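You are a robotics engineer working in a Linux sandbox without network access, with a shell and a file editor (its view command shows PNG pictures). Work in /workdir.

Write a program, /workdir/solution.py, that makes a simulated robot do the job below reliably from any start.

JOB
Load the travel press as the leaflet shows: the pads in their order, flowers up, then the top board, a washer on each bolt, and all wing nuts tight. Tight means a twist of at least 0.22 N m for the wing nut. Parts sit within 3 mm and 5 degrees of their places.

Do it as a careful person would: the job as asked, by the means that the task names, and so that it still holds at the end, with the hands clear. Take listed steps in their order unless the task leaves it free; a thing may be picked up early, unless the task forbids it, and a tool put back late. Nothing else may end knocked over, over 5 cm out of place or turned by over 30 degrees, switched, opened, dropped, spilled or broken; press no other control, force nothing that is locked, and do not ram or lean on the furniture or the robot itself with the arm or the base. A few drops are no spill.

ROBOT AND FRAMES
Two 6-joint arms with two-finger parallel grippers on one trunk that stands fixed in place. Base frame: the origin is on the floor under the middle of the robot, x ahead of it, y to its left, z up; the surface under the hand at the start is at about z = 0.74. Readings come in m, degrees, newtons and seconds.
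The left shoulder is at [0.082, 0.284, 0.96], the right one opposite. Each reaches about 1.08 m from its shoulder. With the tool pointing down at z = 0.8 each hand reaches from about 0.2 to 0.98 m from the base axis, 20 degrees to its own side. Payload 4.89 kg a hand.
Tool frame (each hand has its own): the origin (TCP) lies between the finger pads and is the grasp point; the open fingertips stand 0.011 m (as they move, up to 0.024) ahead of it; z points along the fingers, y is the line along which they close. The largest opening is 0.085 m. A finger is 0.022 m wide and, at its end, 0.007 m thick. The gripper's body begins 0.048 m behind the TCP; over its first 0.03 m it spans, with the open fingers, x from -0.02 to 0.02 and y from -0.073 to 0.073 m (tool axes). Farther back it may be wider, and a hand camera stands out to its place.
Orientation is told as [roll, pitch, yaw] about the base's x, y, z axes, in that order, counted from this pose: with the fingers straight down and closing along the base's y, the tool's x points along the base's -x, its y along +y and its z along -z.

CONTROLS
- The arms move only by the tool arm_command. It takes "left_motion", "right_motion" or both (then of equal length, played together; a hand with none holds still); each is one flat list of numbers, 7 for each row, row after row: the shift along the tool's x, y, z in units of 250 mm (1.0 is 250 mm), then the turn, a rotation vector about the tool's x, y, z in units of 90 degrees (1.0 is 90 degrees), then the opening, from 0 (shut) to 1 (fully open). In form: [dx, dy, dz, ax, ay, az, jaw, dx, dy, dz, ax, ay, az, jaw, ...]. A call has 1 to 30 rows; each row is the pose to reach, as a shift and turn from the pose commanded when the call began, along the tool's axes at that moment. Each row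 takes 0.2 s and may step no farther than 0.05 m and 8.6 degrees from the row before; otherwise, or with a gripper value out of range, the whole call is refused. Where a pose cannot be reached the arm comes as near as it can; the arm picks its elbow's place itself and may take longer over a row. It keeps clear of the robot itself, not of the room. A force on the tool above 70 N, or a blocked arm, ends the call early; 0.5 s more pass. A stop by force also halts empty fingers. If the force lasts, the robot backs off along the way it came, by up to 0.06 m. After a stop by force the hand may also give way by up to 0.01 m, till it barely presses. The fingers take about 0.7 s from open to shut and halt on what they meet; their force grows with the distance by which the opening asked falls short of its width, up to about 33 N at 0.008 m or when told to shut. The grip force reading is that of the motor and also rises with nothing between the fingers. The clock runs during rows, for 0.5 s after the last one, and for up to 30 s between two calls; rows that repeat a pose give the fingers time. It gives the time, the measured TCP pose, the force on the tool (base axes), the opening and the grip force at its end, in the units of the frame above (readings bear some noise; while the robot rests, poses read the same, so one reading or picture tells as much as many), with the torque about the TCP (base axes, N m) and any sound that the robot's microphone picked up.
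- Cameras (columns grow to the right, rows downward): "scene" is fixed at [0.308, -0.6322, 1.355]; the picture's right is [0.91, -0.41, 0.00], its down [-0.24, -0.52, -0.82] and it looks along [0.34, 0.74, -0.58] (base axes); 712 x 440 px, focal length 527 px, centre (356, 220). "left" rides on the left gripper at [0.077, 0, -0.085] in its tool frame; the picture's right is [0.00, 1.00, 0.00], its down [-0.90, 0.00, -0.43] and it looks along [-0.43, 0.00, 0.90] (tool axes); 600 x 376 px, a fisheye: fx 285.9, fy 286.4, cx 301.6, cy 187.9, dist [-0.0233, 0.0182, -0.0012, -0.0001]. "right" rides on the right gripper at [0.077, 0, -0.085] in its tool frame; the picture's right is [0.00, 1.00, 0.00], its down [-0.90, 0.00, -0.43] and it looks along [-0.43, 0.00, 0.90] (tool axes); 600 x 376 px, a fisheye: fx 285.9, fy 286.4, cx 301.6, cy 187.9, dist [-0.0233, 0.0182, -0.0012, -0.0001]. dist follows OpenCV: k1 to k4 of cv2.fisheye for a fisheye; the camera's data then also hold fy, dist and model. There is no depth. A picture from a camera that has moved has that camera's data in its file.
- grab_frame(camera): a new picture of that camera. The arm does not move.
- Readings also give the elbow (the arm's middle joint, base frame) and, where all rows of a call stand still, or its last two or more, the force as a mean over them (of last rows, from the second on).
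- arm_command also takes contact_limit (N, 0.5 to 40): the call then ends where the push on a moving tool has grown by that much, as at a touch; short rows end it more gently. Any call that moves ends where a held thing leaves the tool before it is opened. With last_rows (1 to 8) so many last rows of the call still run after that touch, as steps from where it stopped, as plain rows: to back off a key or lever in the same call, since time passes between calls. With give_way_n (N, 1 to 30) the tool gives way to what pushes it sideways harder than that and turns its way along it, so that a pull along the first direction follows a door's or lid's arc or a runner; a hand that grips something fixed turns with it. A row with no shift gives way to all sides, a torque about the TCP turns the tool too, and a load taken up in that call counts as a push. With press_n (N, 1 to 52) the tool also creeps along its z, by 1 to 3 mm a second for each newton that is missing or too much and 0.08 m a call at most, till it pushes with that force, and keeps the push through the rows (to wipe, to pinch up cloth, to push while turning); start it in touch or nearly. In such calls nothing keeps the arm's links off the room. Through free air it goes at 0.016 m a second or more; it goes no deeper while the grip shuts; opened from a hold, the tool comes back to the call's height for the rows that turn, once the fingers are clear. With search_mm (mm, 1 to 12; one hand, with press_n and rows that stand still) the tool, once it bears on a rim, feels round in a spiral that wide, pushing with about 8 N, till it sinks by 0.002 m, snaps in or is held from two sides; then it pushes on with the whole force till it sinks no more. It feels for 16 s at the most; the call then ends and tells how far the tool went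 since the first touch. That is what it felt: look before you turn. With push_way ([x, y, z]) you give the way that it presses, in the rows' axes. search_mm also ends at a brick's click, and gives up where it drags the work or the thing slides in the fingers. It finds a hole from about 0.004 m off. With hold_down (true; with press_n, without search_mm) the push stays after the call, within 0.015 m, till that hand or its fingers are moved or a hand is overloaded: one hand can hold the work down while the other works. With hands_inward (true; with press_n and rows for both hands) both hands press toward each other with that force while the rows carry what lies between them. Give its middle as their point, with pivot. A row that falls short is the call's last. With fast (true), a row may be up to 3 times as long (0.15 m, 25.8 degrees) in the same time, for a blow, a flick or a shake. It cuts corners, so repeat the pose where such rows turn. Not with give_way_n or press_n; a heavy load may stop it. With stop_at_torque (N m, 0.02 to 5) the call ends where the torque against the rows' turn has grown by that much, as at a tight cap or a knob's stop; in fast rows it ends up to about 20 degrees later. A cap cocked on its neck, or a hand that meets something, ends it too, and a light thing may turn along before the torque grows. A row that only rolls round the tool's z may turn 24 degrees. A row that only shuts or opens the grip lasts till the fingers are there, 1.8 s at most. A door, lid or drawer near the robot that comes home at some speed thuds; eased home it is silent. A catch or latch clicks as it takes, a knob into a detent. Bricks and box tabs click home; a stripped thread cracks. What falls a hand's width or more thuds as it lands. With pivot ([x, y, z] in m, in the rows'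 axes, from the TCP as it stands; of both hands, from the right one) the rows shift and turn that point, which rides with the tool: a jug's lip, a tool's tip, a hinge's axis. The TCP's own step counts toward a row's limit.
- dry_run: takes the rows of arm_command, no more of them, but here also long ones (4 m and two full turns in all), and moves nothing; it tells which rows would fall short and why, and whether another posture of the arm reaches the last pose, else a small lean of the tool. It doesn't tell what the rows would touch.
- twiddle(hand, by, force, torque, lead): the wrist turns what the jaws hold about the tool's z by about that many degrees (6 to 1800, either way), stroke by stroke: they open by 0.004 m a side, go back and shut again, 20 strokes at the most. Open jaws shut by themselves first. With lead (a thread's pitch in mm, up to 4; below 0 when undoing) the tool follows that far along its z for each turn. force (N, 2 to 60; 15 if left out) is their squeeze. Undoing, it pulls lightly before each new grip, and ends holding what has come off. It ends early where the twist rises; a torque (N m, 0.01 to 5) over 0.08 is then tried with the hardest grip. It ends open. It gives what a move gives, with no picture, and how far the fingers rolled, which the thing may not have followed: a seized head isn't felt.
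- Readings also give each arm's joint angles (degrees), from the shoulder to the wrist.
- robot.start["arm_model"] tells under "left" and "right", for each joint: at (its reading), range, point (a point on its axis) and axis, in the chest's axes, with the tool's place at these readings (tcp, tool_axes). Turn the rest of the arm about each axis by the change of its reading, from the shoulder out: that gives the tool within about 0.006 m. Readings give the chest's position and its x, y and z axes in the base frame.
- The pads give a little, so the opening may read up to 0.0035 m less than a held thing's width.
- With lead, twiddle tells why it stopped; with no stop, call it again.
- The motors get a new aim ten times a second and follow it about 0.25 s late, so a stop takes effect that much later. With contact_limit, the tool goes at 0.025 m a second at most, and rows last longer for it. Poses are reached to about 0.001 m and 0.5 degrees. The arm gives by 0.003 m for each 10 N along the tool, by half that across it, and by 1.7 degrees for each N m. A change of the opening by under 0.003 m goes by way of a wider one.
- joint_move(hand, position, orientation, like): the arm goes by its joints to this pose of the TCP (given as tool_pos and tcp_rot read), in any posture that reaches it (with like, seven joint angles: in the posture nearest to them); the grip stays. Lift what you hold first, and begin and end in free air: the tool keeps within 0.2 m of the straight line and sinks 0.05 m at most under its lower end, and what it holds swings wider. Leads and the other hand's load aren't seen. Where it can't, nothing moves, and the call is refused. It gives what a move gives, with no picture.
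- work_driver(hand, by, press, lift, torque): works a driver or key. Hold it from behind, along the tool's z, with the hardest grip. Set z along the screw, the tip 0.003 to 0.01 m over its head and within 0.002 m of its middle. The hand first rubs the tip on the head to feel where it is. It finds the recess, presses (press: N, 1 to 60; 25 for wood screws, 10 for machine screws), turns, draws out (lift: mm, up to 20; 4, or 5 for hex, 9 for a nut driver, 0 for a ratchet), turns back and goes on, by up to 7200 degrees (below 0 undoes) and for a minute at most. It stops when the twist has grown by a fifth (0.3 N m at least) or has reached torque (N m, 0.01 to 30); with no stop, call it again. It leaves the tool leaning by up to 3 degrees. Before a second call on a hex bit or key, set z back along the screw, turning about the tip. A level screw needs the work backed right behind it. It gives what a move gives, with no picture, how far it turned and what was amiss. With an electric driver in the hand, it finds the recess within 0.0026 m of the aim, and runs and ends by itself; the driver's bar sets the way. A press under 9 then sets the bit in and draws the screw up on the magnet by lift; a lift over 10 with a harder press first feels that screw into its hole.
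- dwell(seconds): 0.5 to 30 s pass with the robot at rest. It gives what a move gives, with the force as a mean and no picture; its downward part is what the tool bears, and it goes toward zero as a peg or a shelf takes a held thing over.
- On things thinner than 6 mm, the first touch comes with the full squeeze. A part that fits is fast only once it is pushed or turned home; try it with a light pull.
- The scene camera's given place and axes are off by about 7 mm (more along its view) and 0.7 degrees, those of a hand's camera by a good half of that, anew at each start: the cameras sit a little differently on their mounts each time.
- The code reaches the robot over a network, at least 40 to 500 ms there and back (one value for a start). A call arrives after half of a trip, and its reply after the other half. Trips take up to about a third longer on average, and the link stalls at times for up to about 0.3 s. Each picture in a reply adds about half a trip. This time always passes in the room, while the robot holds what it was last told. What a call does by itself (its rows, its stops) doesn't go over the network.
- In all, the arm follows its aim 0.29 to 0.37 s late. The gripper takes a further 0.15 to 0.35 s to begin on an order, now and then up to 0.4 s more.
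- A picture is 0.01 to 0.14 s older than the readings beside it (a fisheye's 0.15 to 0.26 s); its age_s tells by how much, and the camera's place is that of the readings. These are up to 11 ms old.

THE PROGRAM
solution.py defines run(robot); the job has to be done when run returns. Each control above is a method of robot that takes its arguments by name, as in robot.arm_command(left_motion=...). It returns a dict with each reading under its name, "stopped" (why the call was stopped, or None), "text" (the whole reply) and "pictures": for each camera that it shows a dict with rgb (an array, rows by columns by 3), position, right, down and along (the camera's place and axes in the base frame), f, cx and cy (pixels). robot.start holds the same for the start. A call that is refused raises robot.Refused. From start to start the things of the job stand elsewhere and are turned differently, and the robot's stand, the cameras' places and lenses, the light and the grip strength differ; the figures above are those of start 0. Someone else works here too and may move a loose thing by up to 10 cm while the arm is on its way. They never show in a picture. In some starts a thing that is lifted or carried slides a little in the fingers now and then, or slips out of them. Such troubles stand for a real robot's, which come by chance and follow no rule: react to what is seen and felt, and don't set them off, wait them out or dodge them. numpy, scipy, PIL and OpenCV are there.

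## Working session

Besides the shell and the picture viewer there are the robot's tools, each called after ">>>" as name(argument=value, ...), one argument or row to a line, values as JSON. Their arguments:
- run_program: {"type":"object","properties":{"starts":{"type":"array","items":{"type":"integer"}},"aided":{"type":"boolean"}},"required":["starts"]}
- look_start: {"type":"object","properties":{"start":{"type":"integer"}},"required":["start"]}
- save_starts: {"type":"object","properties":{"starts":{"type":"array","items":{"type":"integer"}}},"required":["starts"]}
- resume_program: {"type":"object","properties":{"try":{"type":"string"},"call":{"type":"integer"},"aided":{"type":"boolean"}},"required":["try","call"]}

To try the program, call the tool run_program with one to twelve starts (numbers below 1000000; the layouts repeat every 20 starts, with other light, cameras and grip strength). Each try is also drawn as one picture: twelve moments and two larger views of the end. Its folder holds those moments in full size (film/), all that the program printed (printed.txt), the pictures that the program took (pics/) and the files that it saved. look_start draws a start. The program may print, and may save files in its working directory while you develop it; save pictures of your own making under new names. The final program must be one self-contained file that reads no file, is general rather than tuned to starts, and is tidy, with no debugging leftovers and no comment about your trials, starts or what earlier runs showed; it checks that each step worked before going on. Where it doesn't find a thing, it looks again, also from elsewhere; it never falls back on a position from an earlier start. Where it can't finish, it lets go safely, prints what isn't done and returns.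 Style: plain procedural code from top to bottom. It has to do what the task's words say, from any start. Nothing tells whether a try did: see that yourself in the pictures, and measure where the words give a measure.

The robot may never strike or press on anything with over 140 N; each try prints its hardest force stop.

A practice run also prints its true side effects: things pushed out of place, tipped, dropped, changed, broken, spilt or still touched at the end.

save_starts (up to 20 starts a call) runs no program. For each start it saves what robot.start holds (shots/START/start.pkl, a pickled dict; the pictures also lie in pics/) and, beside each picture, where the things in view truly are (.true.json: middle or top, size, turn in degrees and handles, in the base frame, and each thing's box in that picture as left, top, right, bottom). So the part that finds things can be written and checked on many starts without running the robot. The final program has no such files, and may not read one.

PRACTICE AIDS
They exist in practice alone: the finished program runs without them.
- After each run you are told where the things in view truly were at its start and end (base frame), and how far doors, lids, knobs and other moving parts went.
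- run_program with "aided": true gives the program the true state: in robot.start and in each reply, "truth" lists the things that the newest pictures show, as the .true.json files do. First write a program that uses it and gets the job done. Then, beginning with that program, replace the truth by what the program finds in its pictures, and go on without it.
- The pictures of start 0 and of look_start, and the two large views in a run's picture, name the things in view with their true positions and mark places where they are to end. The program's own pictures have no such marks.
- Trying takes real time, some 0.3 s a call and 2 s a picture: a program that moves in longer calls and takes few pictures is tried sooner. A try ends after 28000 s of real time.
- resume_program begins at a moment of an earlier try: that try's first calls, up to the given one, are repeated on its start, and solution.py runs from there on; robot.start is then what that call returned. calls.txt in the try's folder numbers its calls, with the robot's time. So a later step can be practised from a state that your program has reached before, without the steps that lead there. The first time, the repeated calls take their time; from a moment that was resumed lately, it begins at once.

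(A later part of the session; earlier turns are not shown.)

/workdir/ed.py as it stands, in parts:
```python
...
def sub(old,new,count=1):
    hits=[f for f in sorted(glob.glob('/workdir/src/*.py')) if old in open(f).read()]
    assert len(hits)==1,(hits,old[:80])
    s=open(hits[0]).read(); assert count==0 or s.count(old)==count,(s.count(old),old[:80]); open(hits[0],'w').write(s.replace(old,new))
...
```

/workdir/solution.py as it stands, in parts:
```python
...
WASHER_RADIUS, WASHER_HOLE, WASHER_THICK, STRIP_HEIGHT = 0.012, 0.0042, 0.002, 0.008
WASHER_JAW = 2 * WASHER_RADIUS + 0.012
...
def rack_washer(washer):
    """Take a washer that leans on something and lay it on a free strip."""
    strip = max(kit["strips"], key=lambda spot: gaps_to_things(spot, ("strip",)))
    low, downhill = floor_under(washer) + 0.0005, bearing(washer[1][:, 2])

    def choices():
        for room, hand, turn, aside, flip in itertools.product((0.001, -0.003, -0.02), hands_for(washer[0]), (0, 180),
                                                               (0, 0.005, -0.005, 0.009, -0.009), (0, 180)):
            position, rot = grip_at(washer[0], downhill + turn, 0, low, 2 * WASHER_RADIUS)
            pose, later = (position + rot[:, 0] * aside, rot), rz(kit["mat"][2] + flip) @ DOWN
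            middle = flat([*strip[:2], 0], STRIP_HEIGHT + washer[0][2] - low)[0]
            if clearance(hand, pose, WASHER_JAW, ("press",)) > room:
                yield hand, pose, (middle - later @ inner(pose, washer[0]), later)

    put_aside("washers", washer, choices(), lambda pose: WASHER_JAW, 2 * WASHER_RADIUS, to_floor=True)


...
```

```bash
cd /workdir && for r in 129 132 212 213; do echo == $r; grep -n "stand_nut\|see_nut\|PRINT\|let_go" runs/039_start$r/log.txt | cut -c1-260; done; sed -n '/check_washer\/rack/p' runs/041_start206/log.txt | cut -c1-240
```

```text
== 129
36:PRINT The press is loaded. Its nuts bore  N m.
37:PRINT mat (55, 12)
44:   = see_nut [0.4816, [[0.6392, -0.3187, 0.7472], [-103.5, 74.2, 127.3]]]  12.2s
45:PRINT nut 0.48 [0.6392, -0.3187, 0.7472] 94
46:74 154.5 stand_nut/stand_nut/put_aside/pick_up/come_down/travel/steer r [628.4,-331.0,789.7] [0.0,40.0,-128.5] [-0.5,-0.1,0.0] T 0.0 o 49.2 0.0  
47:75 156.9 stand_nut/stand_nut/put_aside/pick_up/come_down/sink r [628.9,-331.2,766.2] [0.0,40.0,-128.5] [-0.2,0.6,1.3] T -0.02 o 49.2 0.0  
48:76 158.7 stand_nut/stand_nut/put_aside/pick_up/grasp r [628.9,-331.0,766.2] [0.0,39.9,-128.5] [0.0,0.2,0.7] T 0.05 o 0.3 28.5  | wing[650,-314,750]-37,0
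49:77 160.3 stand_nut/stand_nut/put_aside/pick_up/grasp/release r [628.9,-331.1,766.3] [0.0,39.9,-128.5] [-0.1,0.1,-0.1] T 0.01 o 10.0 0.1  
50:PRINT the fingers missed the part
51:78 162.5 let_go r [629.4,-331.3,884.8] [0.0,39.9,-128.5] [0.6,-0.2,-0.1] T 0.03 o 10.0 0.1  
58:   = see_nut [0.5012, [[0.6499, -0.3141, 0.7495], [0.6, 0.2, 52.8]]]  11.6s
59:PRINT nut 0.5 [0.6499, -0.3141, 0.7495] 1
== 132
36:PRINT The press is loaded. Its nuts bore  N m.
37:PRINT mat (50, 12)
44:   = see_nut [0.6347, [[0.5342, -0.3249, 0.7472], [98.8, 78.7, 5.7]]]  5.8s
45:PRINT nut 0.63 [0.5342, -0.3249, 0.7472] 92
46:74 148.0 stand_nut/stand_nut/put_aside/pick_up/come_down/travel/steer r [533.8,-334.7,789.6] [0.1,-25.1,86.8] [0.9,-0.2,0.6] T 0.04 o 49.0 0.0  
47:75 149.3 stand_nut/stand_nut/put_aside/pick_up/come_down/centre r [533.2,-332.5,789.7] [0.1,-25.1,86.8] [-0.2,0.9,0.1] T -0.02 o 49.0 0.1  
48:76 151.8 stand_nut/stand_nut/put_aside/pick_up/come_down/sink r [533.1,-331.0,766.3] [0.0,-25.1,86.8] [0.6,-0.3,0.5] T 0.01 o 49.0 0.2  
49:77 153.1 stand_nut/stand_nut/put_aside/pick_up/come_down/centre r [533.6,-333.0,765.1] [0.1,-25.1,86.8] [0.4,0.7,-0.1] T 0.0 o 49.0 0.0  
50:78 154.5 stand_nut/stand_nut/put_aside/pick_up/come_down/centre r [533.7,-333.2,767.3] [0.1,-25.1,86.7] [0.0,0.1,0.2] T -0.04 o 49.0 0.2  
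51:79 155.9 stand_nut/stand_nut/put_aside/pick_up/come_down/centre r [533.8,-333.2,766.6] [0.0,-25.1,86.8] [-0.6,0.5,0.7] T -0.02 o 49.0 0.1  
52:80 157.8 stand_nut/stand_nut/put_aside/pick_up/grasp r [534.4,-333.2,767.7] [-0.2,-25.1,86.9] [2.3,0.1,3.6] T -0.01 o 15.0 35.1  | wing[535,-331,761]-54,106
53:81 159.7 stand_nut/stand_nut/put_aside/pick_up r [534.6,-333.1,795.6] [0.1,-25.1,86.8] [0.6,-0.2,-0.7] T 0.01 o 15.0 35.0  | wing[534,-331,789]-46,106
54:82 165.1 stand_nut/stand_nut/put_aside/travel/steer r [396.5,-206.3,786.8] [0.3,65.0,45.2] [0.4,0.3,0.0] T 0.02 o 14.4 35.2  | wing[392,-211,785]28,16
55:83 168.4 stand_nut/stand_nut/put_aside/sink r [396.2,-206.7,769.2] [0.3,65.1,45.1] [-0.1,0.0,0.2] T 0.01 o 14.4 35.3 >> TOUCH | wing[391,-211,767]28,16
56:84 170.2 stand_nut/stand_nut/put_aside/release r [396.2,-206.8,769.2] [0.3,65.1,45.2] [-0.7,0.9,-0.2] T 0.05 o 30.3 0.2  | wing[394,-209,759]23,0
57:85 172.2 stand_nut/stand_nut/put_aside r [395.9,-206.7,809.2] [0.3,65.0,45.2] [0.6,0.8,1.0] T 0.0 o 30.3 0.0  
64:   = see_nut [0.501, [[0.3941, -0.2087, 0.7591], [0.3, -0.5, 113.5]]]  6.4s
65:PRINT nut 0.5 [0.3941, -0.2087, 0.7591] 1
== 212
38:PRINT The press is loaded. Its nuts bore  N m.
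39:PRINT mat (50, 12)
46:   = see_nut [0.5925, [[0.5343, -0.3247, 0.7475], [97.2, 73.7, 4.5]]]  5.5s
47:PRINT nut 0.59 [0.5343, -0.3247, 0.7475] 92
48:76 144.0 stand_nut/stand_nut/put_aside/pick_up/come_down/travel/steer r [533.9,-334.5,791.3] [0.2,-24.8,87.0] [0.1,0.7,-0.1] T 0.0 o 49.2 0.0  
49:77 145.1 stand_nut/stand_nut/put_aside/pick_up/come_down/centre r [533.4,-333.6,791.1] [0.2,-24.8,87.0] [0.4,-0.4,0.0] T 0.01 o 49.2 0.1  
50:78 147.5 stand_nut/stand_nut/put_aside/pick_up/come_down/sink r [535.1,-331.5,766.5] [0.2,-24.8,87.0] [-0.4,0.4,0.1] T -0.01 o 49.2 0.0  
51:79 148.7 stand_nut/stand_nut/put_aside/pick_up/come_down/centre r [533.6,-333.5,766.6] [0.1,-24.8,87.0] [0.3,-1.0,0.9] T 0.0 o 49.2 0.1  
52:80 150.4 stand_nut/stand_nut/put_aside/pick_up/grasp r [533.4,-333.9,770.4] [0.3,-25.1,86.9] [-3.9,0.4,12.3] T 0.02 o 14.7 35.6  | wing[533,-328,760]-42,106
53:81 152.1 stand_nut/stand_nut/put_aside/pick_up r [535.4,-332.8,796.1] [0.1,-25.0,87.0] [-0.5,-0.5,-0.3] T -0.03 o 14.7 36.0  | wing[535,-327,786]-42,106
54:82 157.3 stand_nut/stand_nut/put_aside/travel/steer r [395.7,-206.0,787.3] [-0.3,65.1,44.8] [1.0,0.2,0.1] T -0.01 o 14.7 35.3  | wing[388,-213,781]25,16
55:83 160.6 stand_nut/stand_nut/put_aside/sink r [395.0,-206.5,769.2] [-0.3,65.1,44.9] [-0.1,-0.9,0.7] T 0.01 o 14.7 35.7 >> TOUCH | wing[387,-214,763]25,16
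56:84 162.2 stand_nut/stand_nut/put_aside/release r [395.0,-206.5,769.2] [-0.3,65.1,44.8] [0.3,0.3,0.4] T 0.04 o 30.6 0.1  | wing[390,-211,759]26,0
57:85 164.1 stand_nut/stand_nut/put_aside r [394.4,-205.6,809.5] [-0.3,65.1,44.8] [-0.1,0.2,-0.5] T 0.0 o 30.6 0.1  
64:   = see_nut [0.5385, [[0.3905, -0.2112, 0.758], [1.0, -0.7, 115.6]]]  6.2s
65:PRINT nut 0.54 [0.3905, -0.2112, 0.758] 1
== 213
37:PRINT The press is loaded. Its nuts bore  N m.
38:PRINT mat (69, 9)
45:   = see_nut [0.5758, [[0.7406, -0.2127, 0.7469], [-102.6, 74.7, 96.1]]]  6.8s
46:PRINT nut 0.58 [0.7406, -0.2127, 0.7469] 93
47:75 163.3 stand_nut/stand_nut/put_aside/pick_up/come_down/travel/steer r [733.5,-215.2,790.3] [-0.2,-25.0,19.1] [-0.4,0.2,0.7] T 0.01 o 49.2 0.1  
48:76 164.7 stand_nut/stand_nut/put_aside/pick_up/come_down/centre r [732.6,-215.6,789.5] [-0.2,-25.0,19.1] [0.7,0.1,1.7] T 0.0 o 49.2 0.1  
49:77 167.2 stand_nut/stand_nut/put_aside/pick_up/come_down/sink r [730.6,-214.7,767.3] [-0.2,-25.0,19.1] [0.3,-0.1,-0.1] T 0.02 o 49.2 0.0  
50:78 168.6 stand_nut/stand_nut/put_aside/pick_up/come_down/centre r [731.2,-215.6,766.9] [-0.2,-25.0,19.1] [-0.5,-0.2,0.1] T -0.01 o 49.2 0.2  
51:79 169.9 stand_nut/stand_nut/put_aside/pick_up/come_down/centre r [732.9,-215.7,765.5] [-0.2,-25.0,19.1] [0.0,0.0,0.0] T 0.01 o 49.2 0.0  
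52:80 171.3 stand_nut/stand_nut/put_aside/pick_up/come_down/centre r [732.7,-215.8,766.3] [-0.2,-25.0,19.1] [0.0,0.5,-0.3] T -0.01 o 49.2 0.0  
53:81 173.9 stand_nut/stand_nut/put_aside/pick_up/grasp r [732.7,-215.7,766.0] [-0.2,-25.0,19.1] [-0.3,0.8,-0.4] T 0.01 o 38.6 35.8  | wing[740,-213,748]-71,90
54:82 175.8 stand_nut/stand_nut/put_aside/pick_up r [732.2,-215.5,796.1] [-0.2,-25.0,19.1] [0.6,0.2,0.6] T 0.05 o 38.6 35.6  | wing[740,-213,778]-71,90
55:83 183.0 stand_nut/stand_nut/put_aside/travel/steer r [600.7,-20.7,884.4] [31.0,46.7,-55.2] [0.3,-0.1,0.4] T 0.03 o 0.2 28.9 >> heard: thud ; stopped in row 30 (right hand): the held thing left the tool; the commanded pose is now the measured one | wing[625
56:PRINT the part slipped
63:   = see_nut [0.1772, [[0.7436, -0.2052, 0.7418], [174.2, 63.9, 38.4]]]  5.8s
64:PRINT nut 0.18 [0.7436, -0.2052, 0.7418] 116
21 614.1 check_washer/rack_washer/put_aside/pick_up/come_down/travel/steer l [603.0,73.7,842.9] [-0.1,0.0,-178.9] [0.3,0.7,-0.3] T 0.01 o 36.1 0.0  
22 616.4 check_washer/rack_washer/put_aside/pick_up/come_down/sink l [603.0,73.5,822.4] [-0.1,0.0,-178.9] [0.2,0.4,-0.3] T -0.02 o 36.1 0.0  
23 619.1 check_washer/rack_washer/put_aside/pick_up/come_down/sink l [603.1,73.7,816.5] [0.0,0.0,-178.9] [0.2,1.0,1.0] T -0.04 o 36.1 0.1 >> TOUCH | top[552,19,800]-90,0 washe[602,74,803]-75,52
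24 620.9 check_washer/rack_washer/put_aside/pick_up/grasp l [603.2,73.7,817.2] [0.1,0.0,-178.9] [-0.3,-0.7,2.4] T 0.02 o 21.9 37.4  | washe[602,74,803]-76,53 washe[497,74,794]-110,0
25 622.7 check_washer/rack_washer/put_aside/pick_up l [602.5,74.3,845.8] [0.0,0.0,-178.9] [0.5,0.3,-0.1] T 0.0 o 21.9 37.4  | washe[601,74,831]-76,53
26 629.9 check_washer/rack_washer/put_aside/travel/steer l [497.6,-187.0,800.9] [-0.1,0.0,-0.2] [-0.3,0.2,-1.0] T -0.02 o 21.9 38.4  | washe[499,-187,789]103,52
27 633.4 check_washer/rack_washer/put_aside/sink l [498.0,-186.5,778.7] [-0.1,0.0,-0.2] [-0.8,-0.9,0.2] T 0.0 o 21.9 38.3  | washe[499,-186,766]103,52
28 635.0 check_washer/rack_washer/put_aside/release l [498.1,-186.5,777.7] [-0.1,0.0,-0.2] [-0.4,0.3,1.7] T 0.0 o 38.1 0.0  | washe[494,-186,758]111,0
29 637.1 check_washer/rack_washer/put_aside l [497.7,-186.8,817.4] [-0.1,0.0,-0.2] [0.4,-0.4,-0.7] T 0.04 o 38.1 0.0  
```

```bash
cd /workdir && python - <<'EOF'
from ed import *
sub("lambda pose: WASHER_JAW, 2 * WASHER_RADIUS, to_floor=True)","lambda pose: WASHER_JAW, 1.8 * WASHER_RADIUS, to_floor=True)")
EOF
cat src/g_pads.py; python mk.py final; awk 'length>140' solution.py | wc -l; grep -n "log(\|DEV\|pickle\|truth" solution.py; tail -5 solution.py
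```

```text
# ---------------------------------------------------------------- the pads

def tipped(pad, tilt, pivot):
    """The pose of a pad's underside with its near edge (toward -x) raised about a line at x = pivot."""
    return chain(pad, (np.array([pivot, 0, 0]) - ry(tilt) @ [pivot, 0, 0], ry(tilt)))


def pinch(pad, hold, lead, slack=0.0):
    """The row whose lower finger touches a pad's near edge, with the fingers steeper than the pad by lead."""
    jaw = (PAD_THICK + slack + hold["depth"] * np.sin(np.radians(lead))) / np.cos(np.radians(lead))
    along, _, up = (rz(hold["swing"]) @ ry(lead)).T
    position = [-PAD_HALF, hold["offset"], 0] + up * jaw / 2 - along * (tip(jaw) - hold["depth"])
    rot = np.array([np.cross(hold["roll"] * up, along), hold["roll"] * up, along]).T
    return (*chain(pad, (position, rot)), jaw)


def picking_way(face, hold):
    """Rows that reach under a pad's edge and tip it up, wedged between the closing fingers."""
    pad = chain(face, (-UP * PAD_THICK, rz(hold["side"])))
    rise = -np.degrees(np.arcsin(pad[1][2, 0]))
    lead, tilt = max(hold["slope"] - rise, 5), max(hold["tilt"] - rise, 2)
    under = pinch(raised(pad, -0.002), hold, lead, 0.006)
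    way = [(under[0] - pad[1][:, 0] * (hold["depth"] * np.cos(np.radians(lead)) + 0.005), *under[1:]), under]
    return way + [pinch(tipped(pad, tilt * share, STAND_HALF), hold, lead + (2 - lead) * share) for share in np.linspace(0, 1, 7)]


def laying_way(hold):
    """Rows that set a pad's far edge on the stack and let its near edge down between the bolts."""
    tilt, place = hold["tilt"] + 3, kit["press"] + [0, 0, hold["side"] + hold["turn"]]
    back = 0.012 * (1 - np.cos(np.radians(tilt))) + PAD_THICK * np.sin(np.radians(tilt)) - 0.001
    toward = rz(place[2])[:, 0]
    way = [(*pinch(tipped(flat(place - toward * (back + more), kit["stack"] + over), tilt, PAD_HALF), hold, 0)[:2], 0.0)
           for more, over in ((0.004, BOLT_HEIGHT + 0.012 - kit["stack"]), (0.004, 0.003), (0, 0.001))]
    for share in np.linspace(0, 1, 7):
        pad = tipped(flat(place - toward * back * (1 - share), kit["stack"]), tilt + (7 - tilt) * share, PAD_HALF)
        way.append(pinch(pad, hold, 38 * share, 0.007))
    return way + [(way[-1][0] - toward * 0.02, *way[-1][1:])]


def choose_hold(name, face):
    """The plainest choice of hand, edge and slope that leaves room for taking a pad and for laying it; or None."""
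    def awkwardness(hold):
        sideways = sum(abs(wrap(yaw + hold["side"] + turn + SIDE[hold["hand"]] * 75)) for turn in (0, hold["turn"]))
        return (50 * abs(hold["offset"]) + (hold["slope"] - 45) / 15 + (hold["tilt"] - 21) / 20 + 3 * bool(hold["turn"])
                + sideways / 70 + 0.5 * (hold["roll"] == SIDE[hold["hand"]])
                + 9 * (kit["tried"].count((name, hold["hand"], hold["side"], hold["turn"])) > 2))

    yaw = bearing(face[1][:, 0])
    options = dict(hand=SIDE, side=(0, 90, -90), roll=(1, -1), turn=(0, 90, -90, 180), slope=(45, 52, 58), tilt=(21, 27, 33, 39),
                   offset=(0, 0.01, -0.01, 0.018, -0.018), depth=[0.016], swing=[0])
    choices = sorted((dict(zip(options, values)) for values in itertools.product(*options.values())), key=awkwardness)
    for room, most, ignored in ((0.005, 2.7, ()), (0.002, 3.4, ()), (0.002, 7, ()), (0.0005, 99, ("nut",))):
        for hold in (hold for hold in choices if awkwardness(hold) < most):
            hand, picking, laying = hold["hand"], picking_way(face, hold), laying_way(hold)
            rows = [picking[0], picking[5], picking[-1], laying[0], laying[2], laying[-1]]
            but = (name, *ignored)
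            if (all(reachable(hand, row) for row in rows)
                    and all(clearance(hand, row[:2], row[2], but) > room for row in rows[:3])
                    and all(clearance(hand, row[:2], row[2], (*but, "press")) > room for row in rows[3:])
                    and allowed(hand, way_to(hand, rows[0][:2])[:-3:3] + rows)):
                return hold
    return None


def measure_hold(view, hold):
    """Find in a picture by the other hand how the pad sits in the fingers."""
    def face(numbers):
        seat = dict(hold, offset=numbers[0], depth=numbers[1], swing=numbers[2])
        tool = pinch((np.zeros(3), np.eye(3)), seat, 0)[:2]
        sagged = (np.array([-0.05, 0, 0]) + ry(numbers[3]) @ [0.05, 0, PAD_THICK], ry(numbers[3]))
        return chain(measured(hold["hand"]), relative(tool, sagged))

    guess, best = np.array([hold["offset"], hold["depth"], hold["swing"], 0]), (None, 0)
    for deeper, swing in itertools.product((0, -0.007, 0.007), (0, -8, 8, -16, 16)):
        if best[1] < 0.85:
            best = max(best, fit([view], [view["image"]], lambda n, view: placed(face(n), PAD_EDGE), guess + [0, deeper, swing, 0],
                                 [0.004, 0.004, 4, 1.5], (10, 6, 3, 2)), key=lambda each: each[1])
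    if best[1] > 0.6:
        hold.update(zip(("offset", "depth", "swing"), best[0]))
    return best[1] > 0.6


def draw_back(face, home):
    """Draw a pad some way back to its pose on its stand, with two fingertips on its face."""
    off = (face[0] - home[0]) * [1, 1, 0]
    way, swing = unit(off) * min(length(off), 0.044), bearing(home[1][:, 0]) - bearing(face[1][:, 0])
    spot = face[0] + UP * tip(0) - unit(off - face[1][:, 2] * (off @ face[1][:, 2])) * min(length(off - way / 2), 0.042)
    poses = [(hand, upright(spot, bearing(way) + turn)) for hand in hands_for(spot) for turn in (0, 180, 90, -90)]
    hand, pose, later = first_allowed((hand, pose, (spot - way, rz(swing) @ pose[1])) for hand, pose in poses if strain(hand, pose) < 120)
    travel(hand, raised(pose, 0.015), 0.028)
    sink(hand, 0.019 + max(spot[2] - tip(0) - home[0][2], 0), 0.002)
    move(hand, arms[hand]["pose"][0] - way, later[1], step=0.004, turn=3, press_n=4)
    shift(hand, UP * 0.02, step=0.005)


def in_press(face, thickness):
    """Whether a pad or the top board lies level on the stack, where the bolts hold it in its place."""
    miss = inner(flat(kit["press"], kit["stack"] + thickness), face[0])
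    return length(miss) < 0.01 and abs(miss[2]) < 0.005 and tilt_of(face[1]) < 5


def take_pad(name, face):
    """Pinch a pad's edge and lift it; one that has slid is first drawn back onto its stand. Gives the hold."""
    home = flat(kit["stands"].get(name, kit["sheets"][name][0]), STAND_HEIGHT + PAD_THICK)
    for draws in range(8):
        slid = draws < 5 and gap_between(face, home) > 0.012 and length(face[0] - home[0]) < 0.075
        hold = None if slid else choose_hold(name, face)
        if hold or gap_between(face, home) < 0.004:
            break
        draw_back(face, home)
        face = locate_sheet(name)
    if not hold:
        raise Mishap("no hand finds room to take it")
    kit["tried"].append((name, hold["hand"], hold["side"], hold["turn"]))
    hand, way = hold["hand"], picking_way(face, hold)
    make_room(hand, way)
    travel(hand, raised(way[0], 0.025), way[0][2])
    if sink(hand, 0.025, 0.005, 4) or move(hand, *way[1], step=0.004, contact_limit=4):
        move(hand, *raised(way[0], 0.003), step=0.006)
        raise Mishap("the fingers met something beside it")
    try:
        if hold["tilt"] < 30:  # shutting anew from ajar gives the full squeeze, but a steep pad would slide meanwhile
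            play(hand, rows_along(hand, way[2:]))
            play(hand, rows_along(hand, [(None, None, 0.0085), (None, None, 0.0)]))
        else:
            play(hand, rows_along(hand, way[2:6] + [(*row[:2], 0.0) for row in way[6:]]))
        grasp(hand, PAD_THICK)
    except Mishap:
        play(hand, rows_along(hand, way[::-1], 0.006))
        raise
    arms[hand]["way back"] = way[::-1]
    shift(hand, UP * 0.03, step=0.012)
    return hold


def set_pad_down(hold):
    """Carry a pad over the press, where the other hand's camera sees both, and let it down on the stack."""
    hand, watcher = hold["hand"], OTHER[hold["hand"]]
    over = laying_way(hold)[0]
    waits = ((over[0] - rz(turn) @ unit(over[1][:, 2] * [1, 1, 0]) * 0.13, over[1]) for turn in (0, 45, -45, 90, -90))
    wait = next((pose for pose in waits if reachable(hand, pose) and allowed(hand, way_to(hand, pose))), over[:2])
    travel(hand, wait, height=0.21 if hold["turn"] else 0.14)
    locate_press([watcher], [row[:2] for row in laying_way(hold)[::5]])
    for _ in range(4):
        move(hand, *laying_way(hold)[0], step=0.02)
        if measure_hold(picture(watcher), hold) and gap_between(laying_way(hold)[0], arms[hand]["pose"]) < 0.008:
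            break
    else:
        raise Mishap("it does not show well in the fingers")
    way = laying_way(hold)
    move(hand, *way[0], step=0.003)
    if move(hand, *way[1], step=0.005, contact_limit=3) and measured(hand)[0][2] > way[1][0][2] + 0.006:
        raise Mishap("it met a bolt")
    move(hand, *way[2], step=0.002)
    arms[hand]["load"] = None
    play(hand, rows_along(hand, way[3:-1]))
    move(hand, *way[-1], step=0.004)
    away = way[-1][0] + 3 * (way[-1][0] - way[-2][0]) + UP * 0.08, way[-1][1]
    away = away if allowed(hand, [(*away, None)]) else raised(way[-1], 0.08)
    make_room(hand, [away], 0.15)
    move(hand, *away)


def lies_square(view):
    """Whether a pad's outline shows on the stack within 3 mm and 5 degrees of its place."""
    found = [fit([view], [view["image"]], lambda n, view: placed(flat(n, kit["stack"]), PAD_EDGE),
                 kit["press"] + rz(kit["press"][2] + way)[:, 0] * 0.0015, [0.001, 0.001, 2], (2, 2)) for way in range(0, 360, 90)]
    return any(share > 0.4 and length(place[:2] - kit["press"][:2]) < 0.003 and abs(place[2] - kit["press"][2]) < 5
               for place, share in found)


def check_layer(name, thickness):
    """See with the nearer hand that a pad or the top board lies square on the stack, and only then count it as laid."""
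    before = {"laid": kit["laid"], "stack": kit["stack"], "sheets": {**kit["sheets"], name: (kit["press"], BOLT_HEIGHT)}}
    kit.update(laid=kit["laid"] + [name], stack=kit["stack"] + thickness)
    del kit["sheets"][name]
    hands = sorted(SIDE, key=lambda hand: length(posture(hand, arms[hand]["pose"])[0][:2] - kit["press"][:2]))
    try:
        view = locate_press(hands, facing=bearing(-arms[hands[0]]["pose"][1][:, 0]))
        if name in PAD_ORDER and not lies_square(view):
            raise Mishap("it does not lie square on the press")
    except Mishap:
        kit.update(before)
        raise


def lay_pad(name):
    face = locate_sheet(name)
    if not in_press(face, PAD_THICK):
        set_pad_down(take_pad(name, face))
    check_layer(name, PAD_THICK)


1841 lines
unused: ['__doc__']
0
            break
    else:
        print("The press is loaded. Its nuts bore", ", ".join(f"{twist:.2f}" for twist in kit["twists"].values()), "N m.")
    for hand in SIDE:
        attempt(withdraw, hand)
```

```bash
cd /workdir && rm -rf src_042 && cp -r src src_042 && cp solution.py sol_042.py.txt
```

```text
(no output)
```

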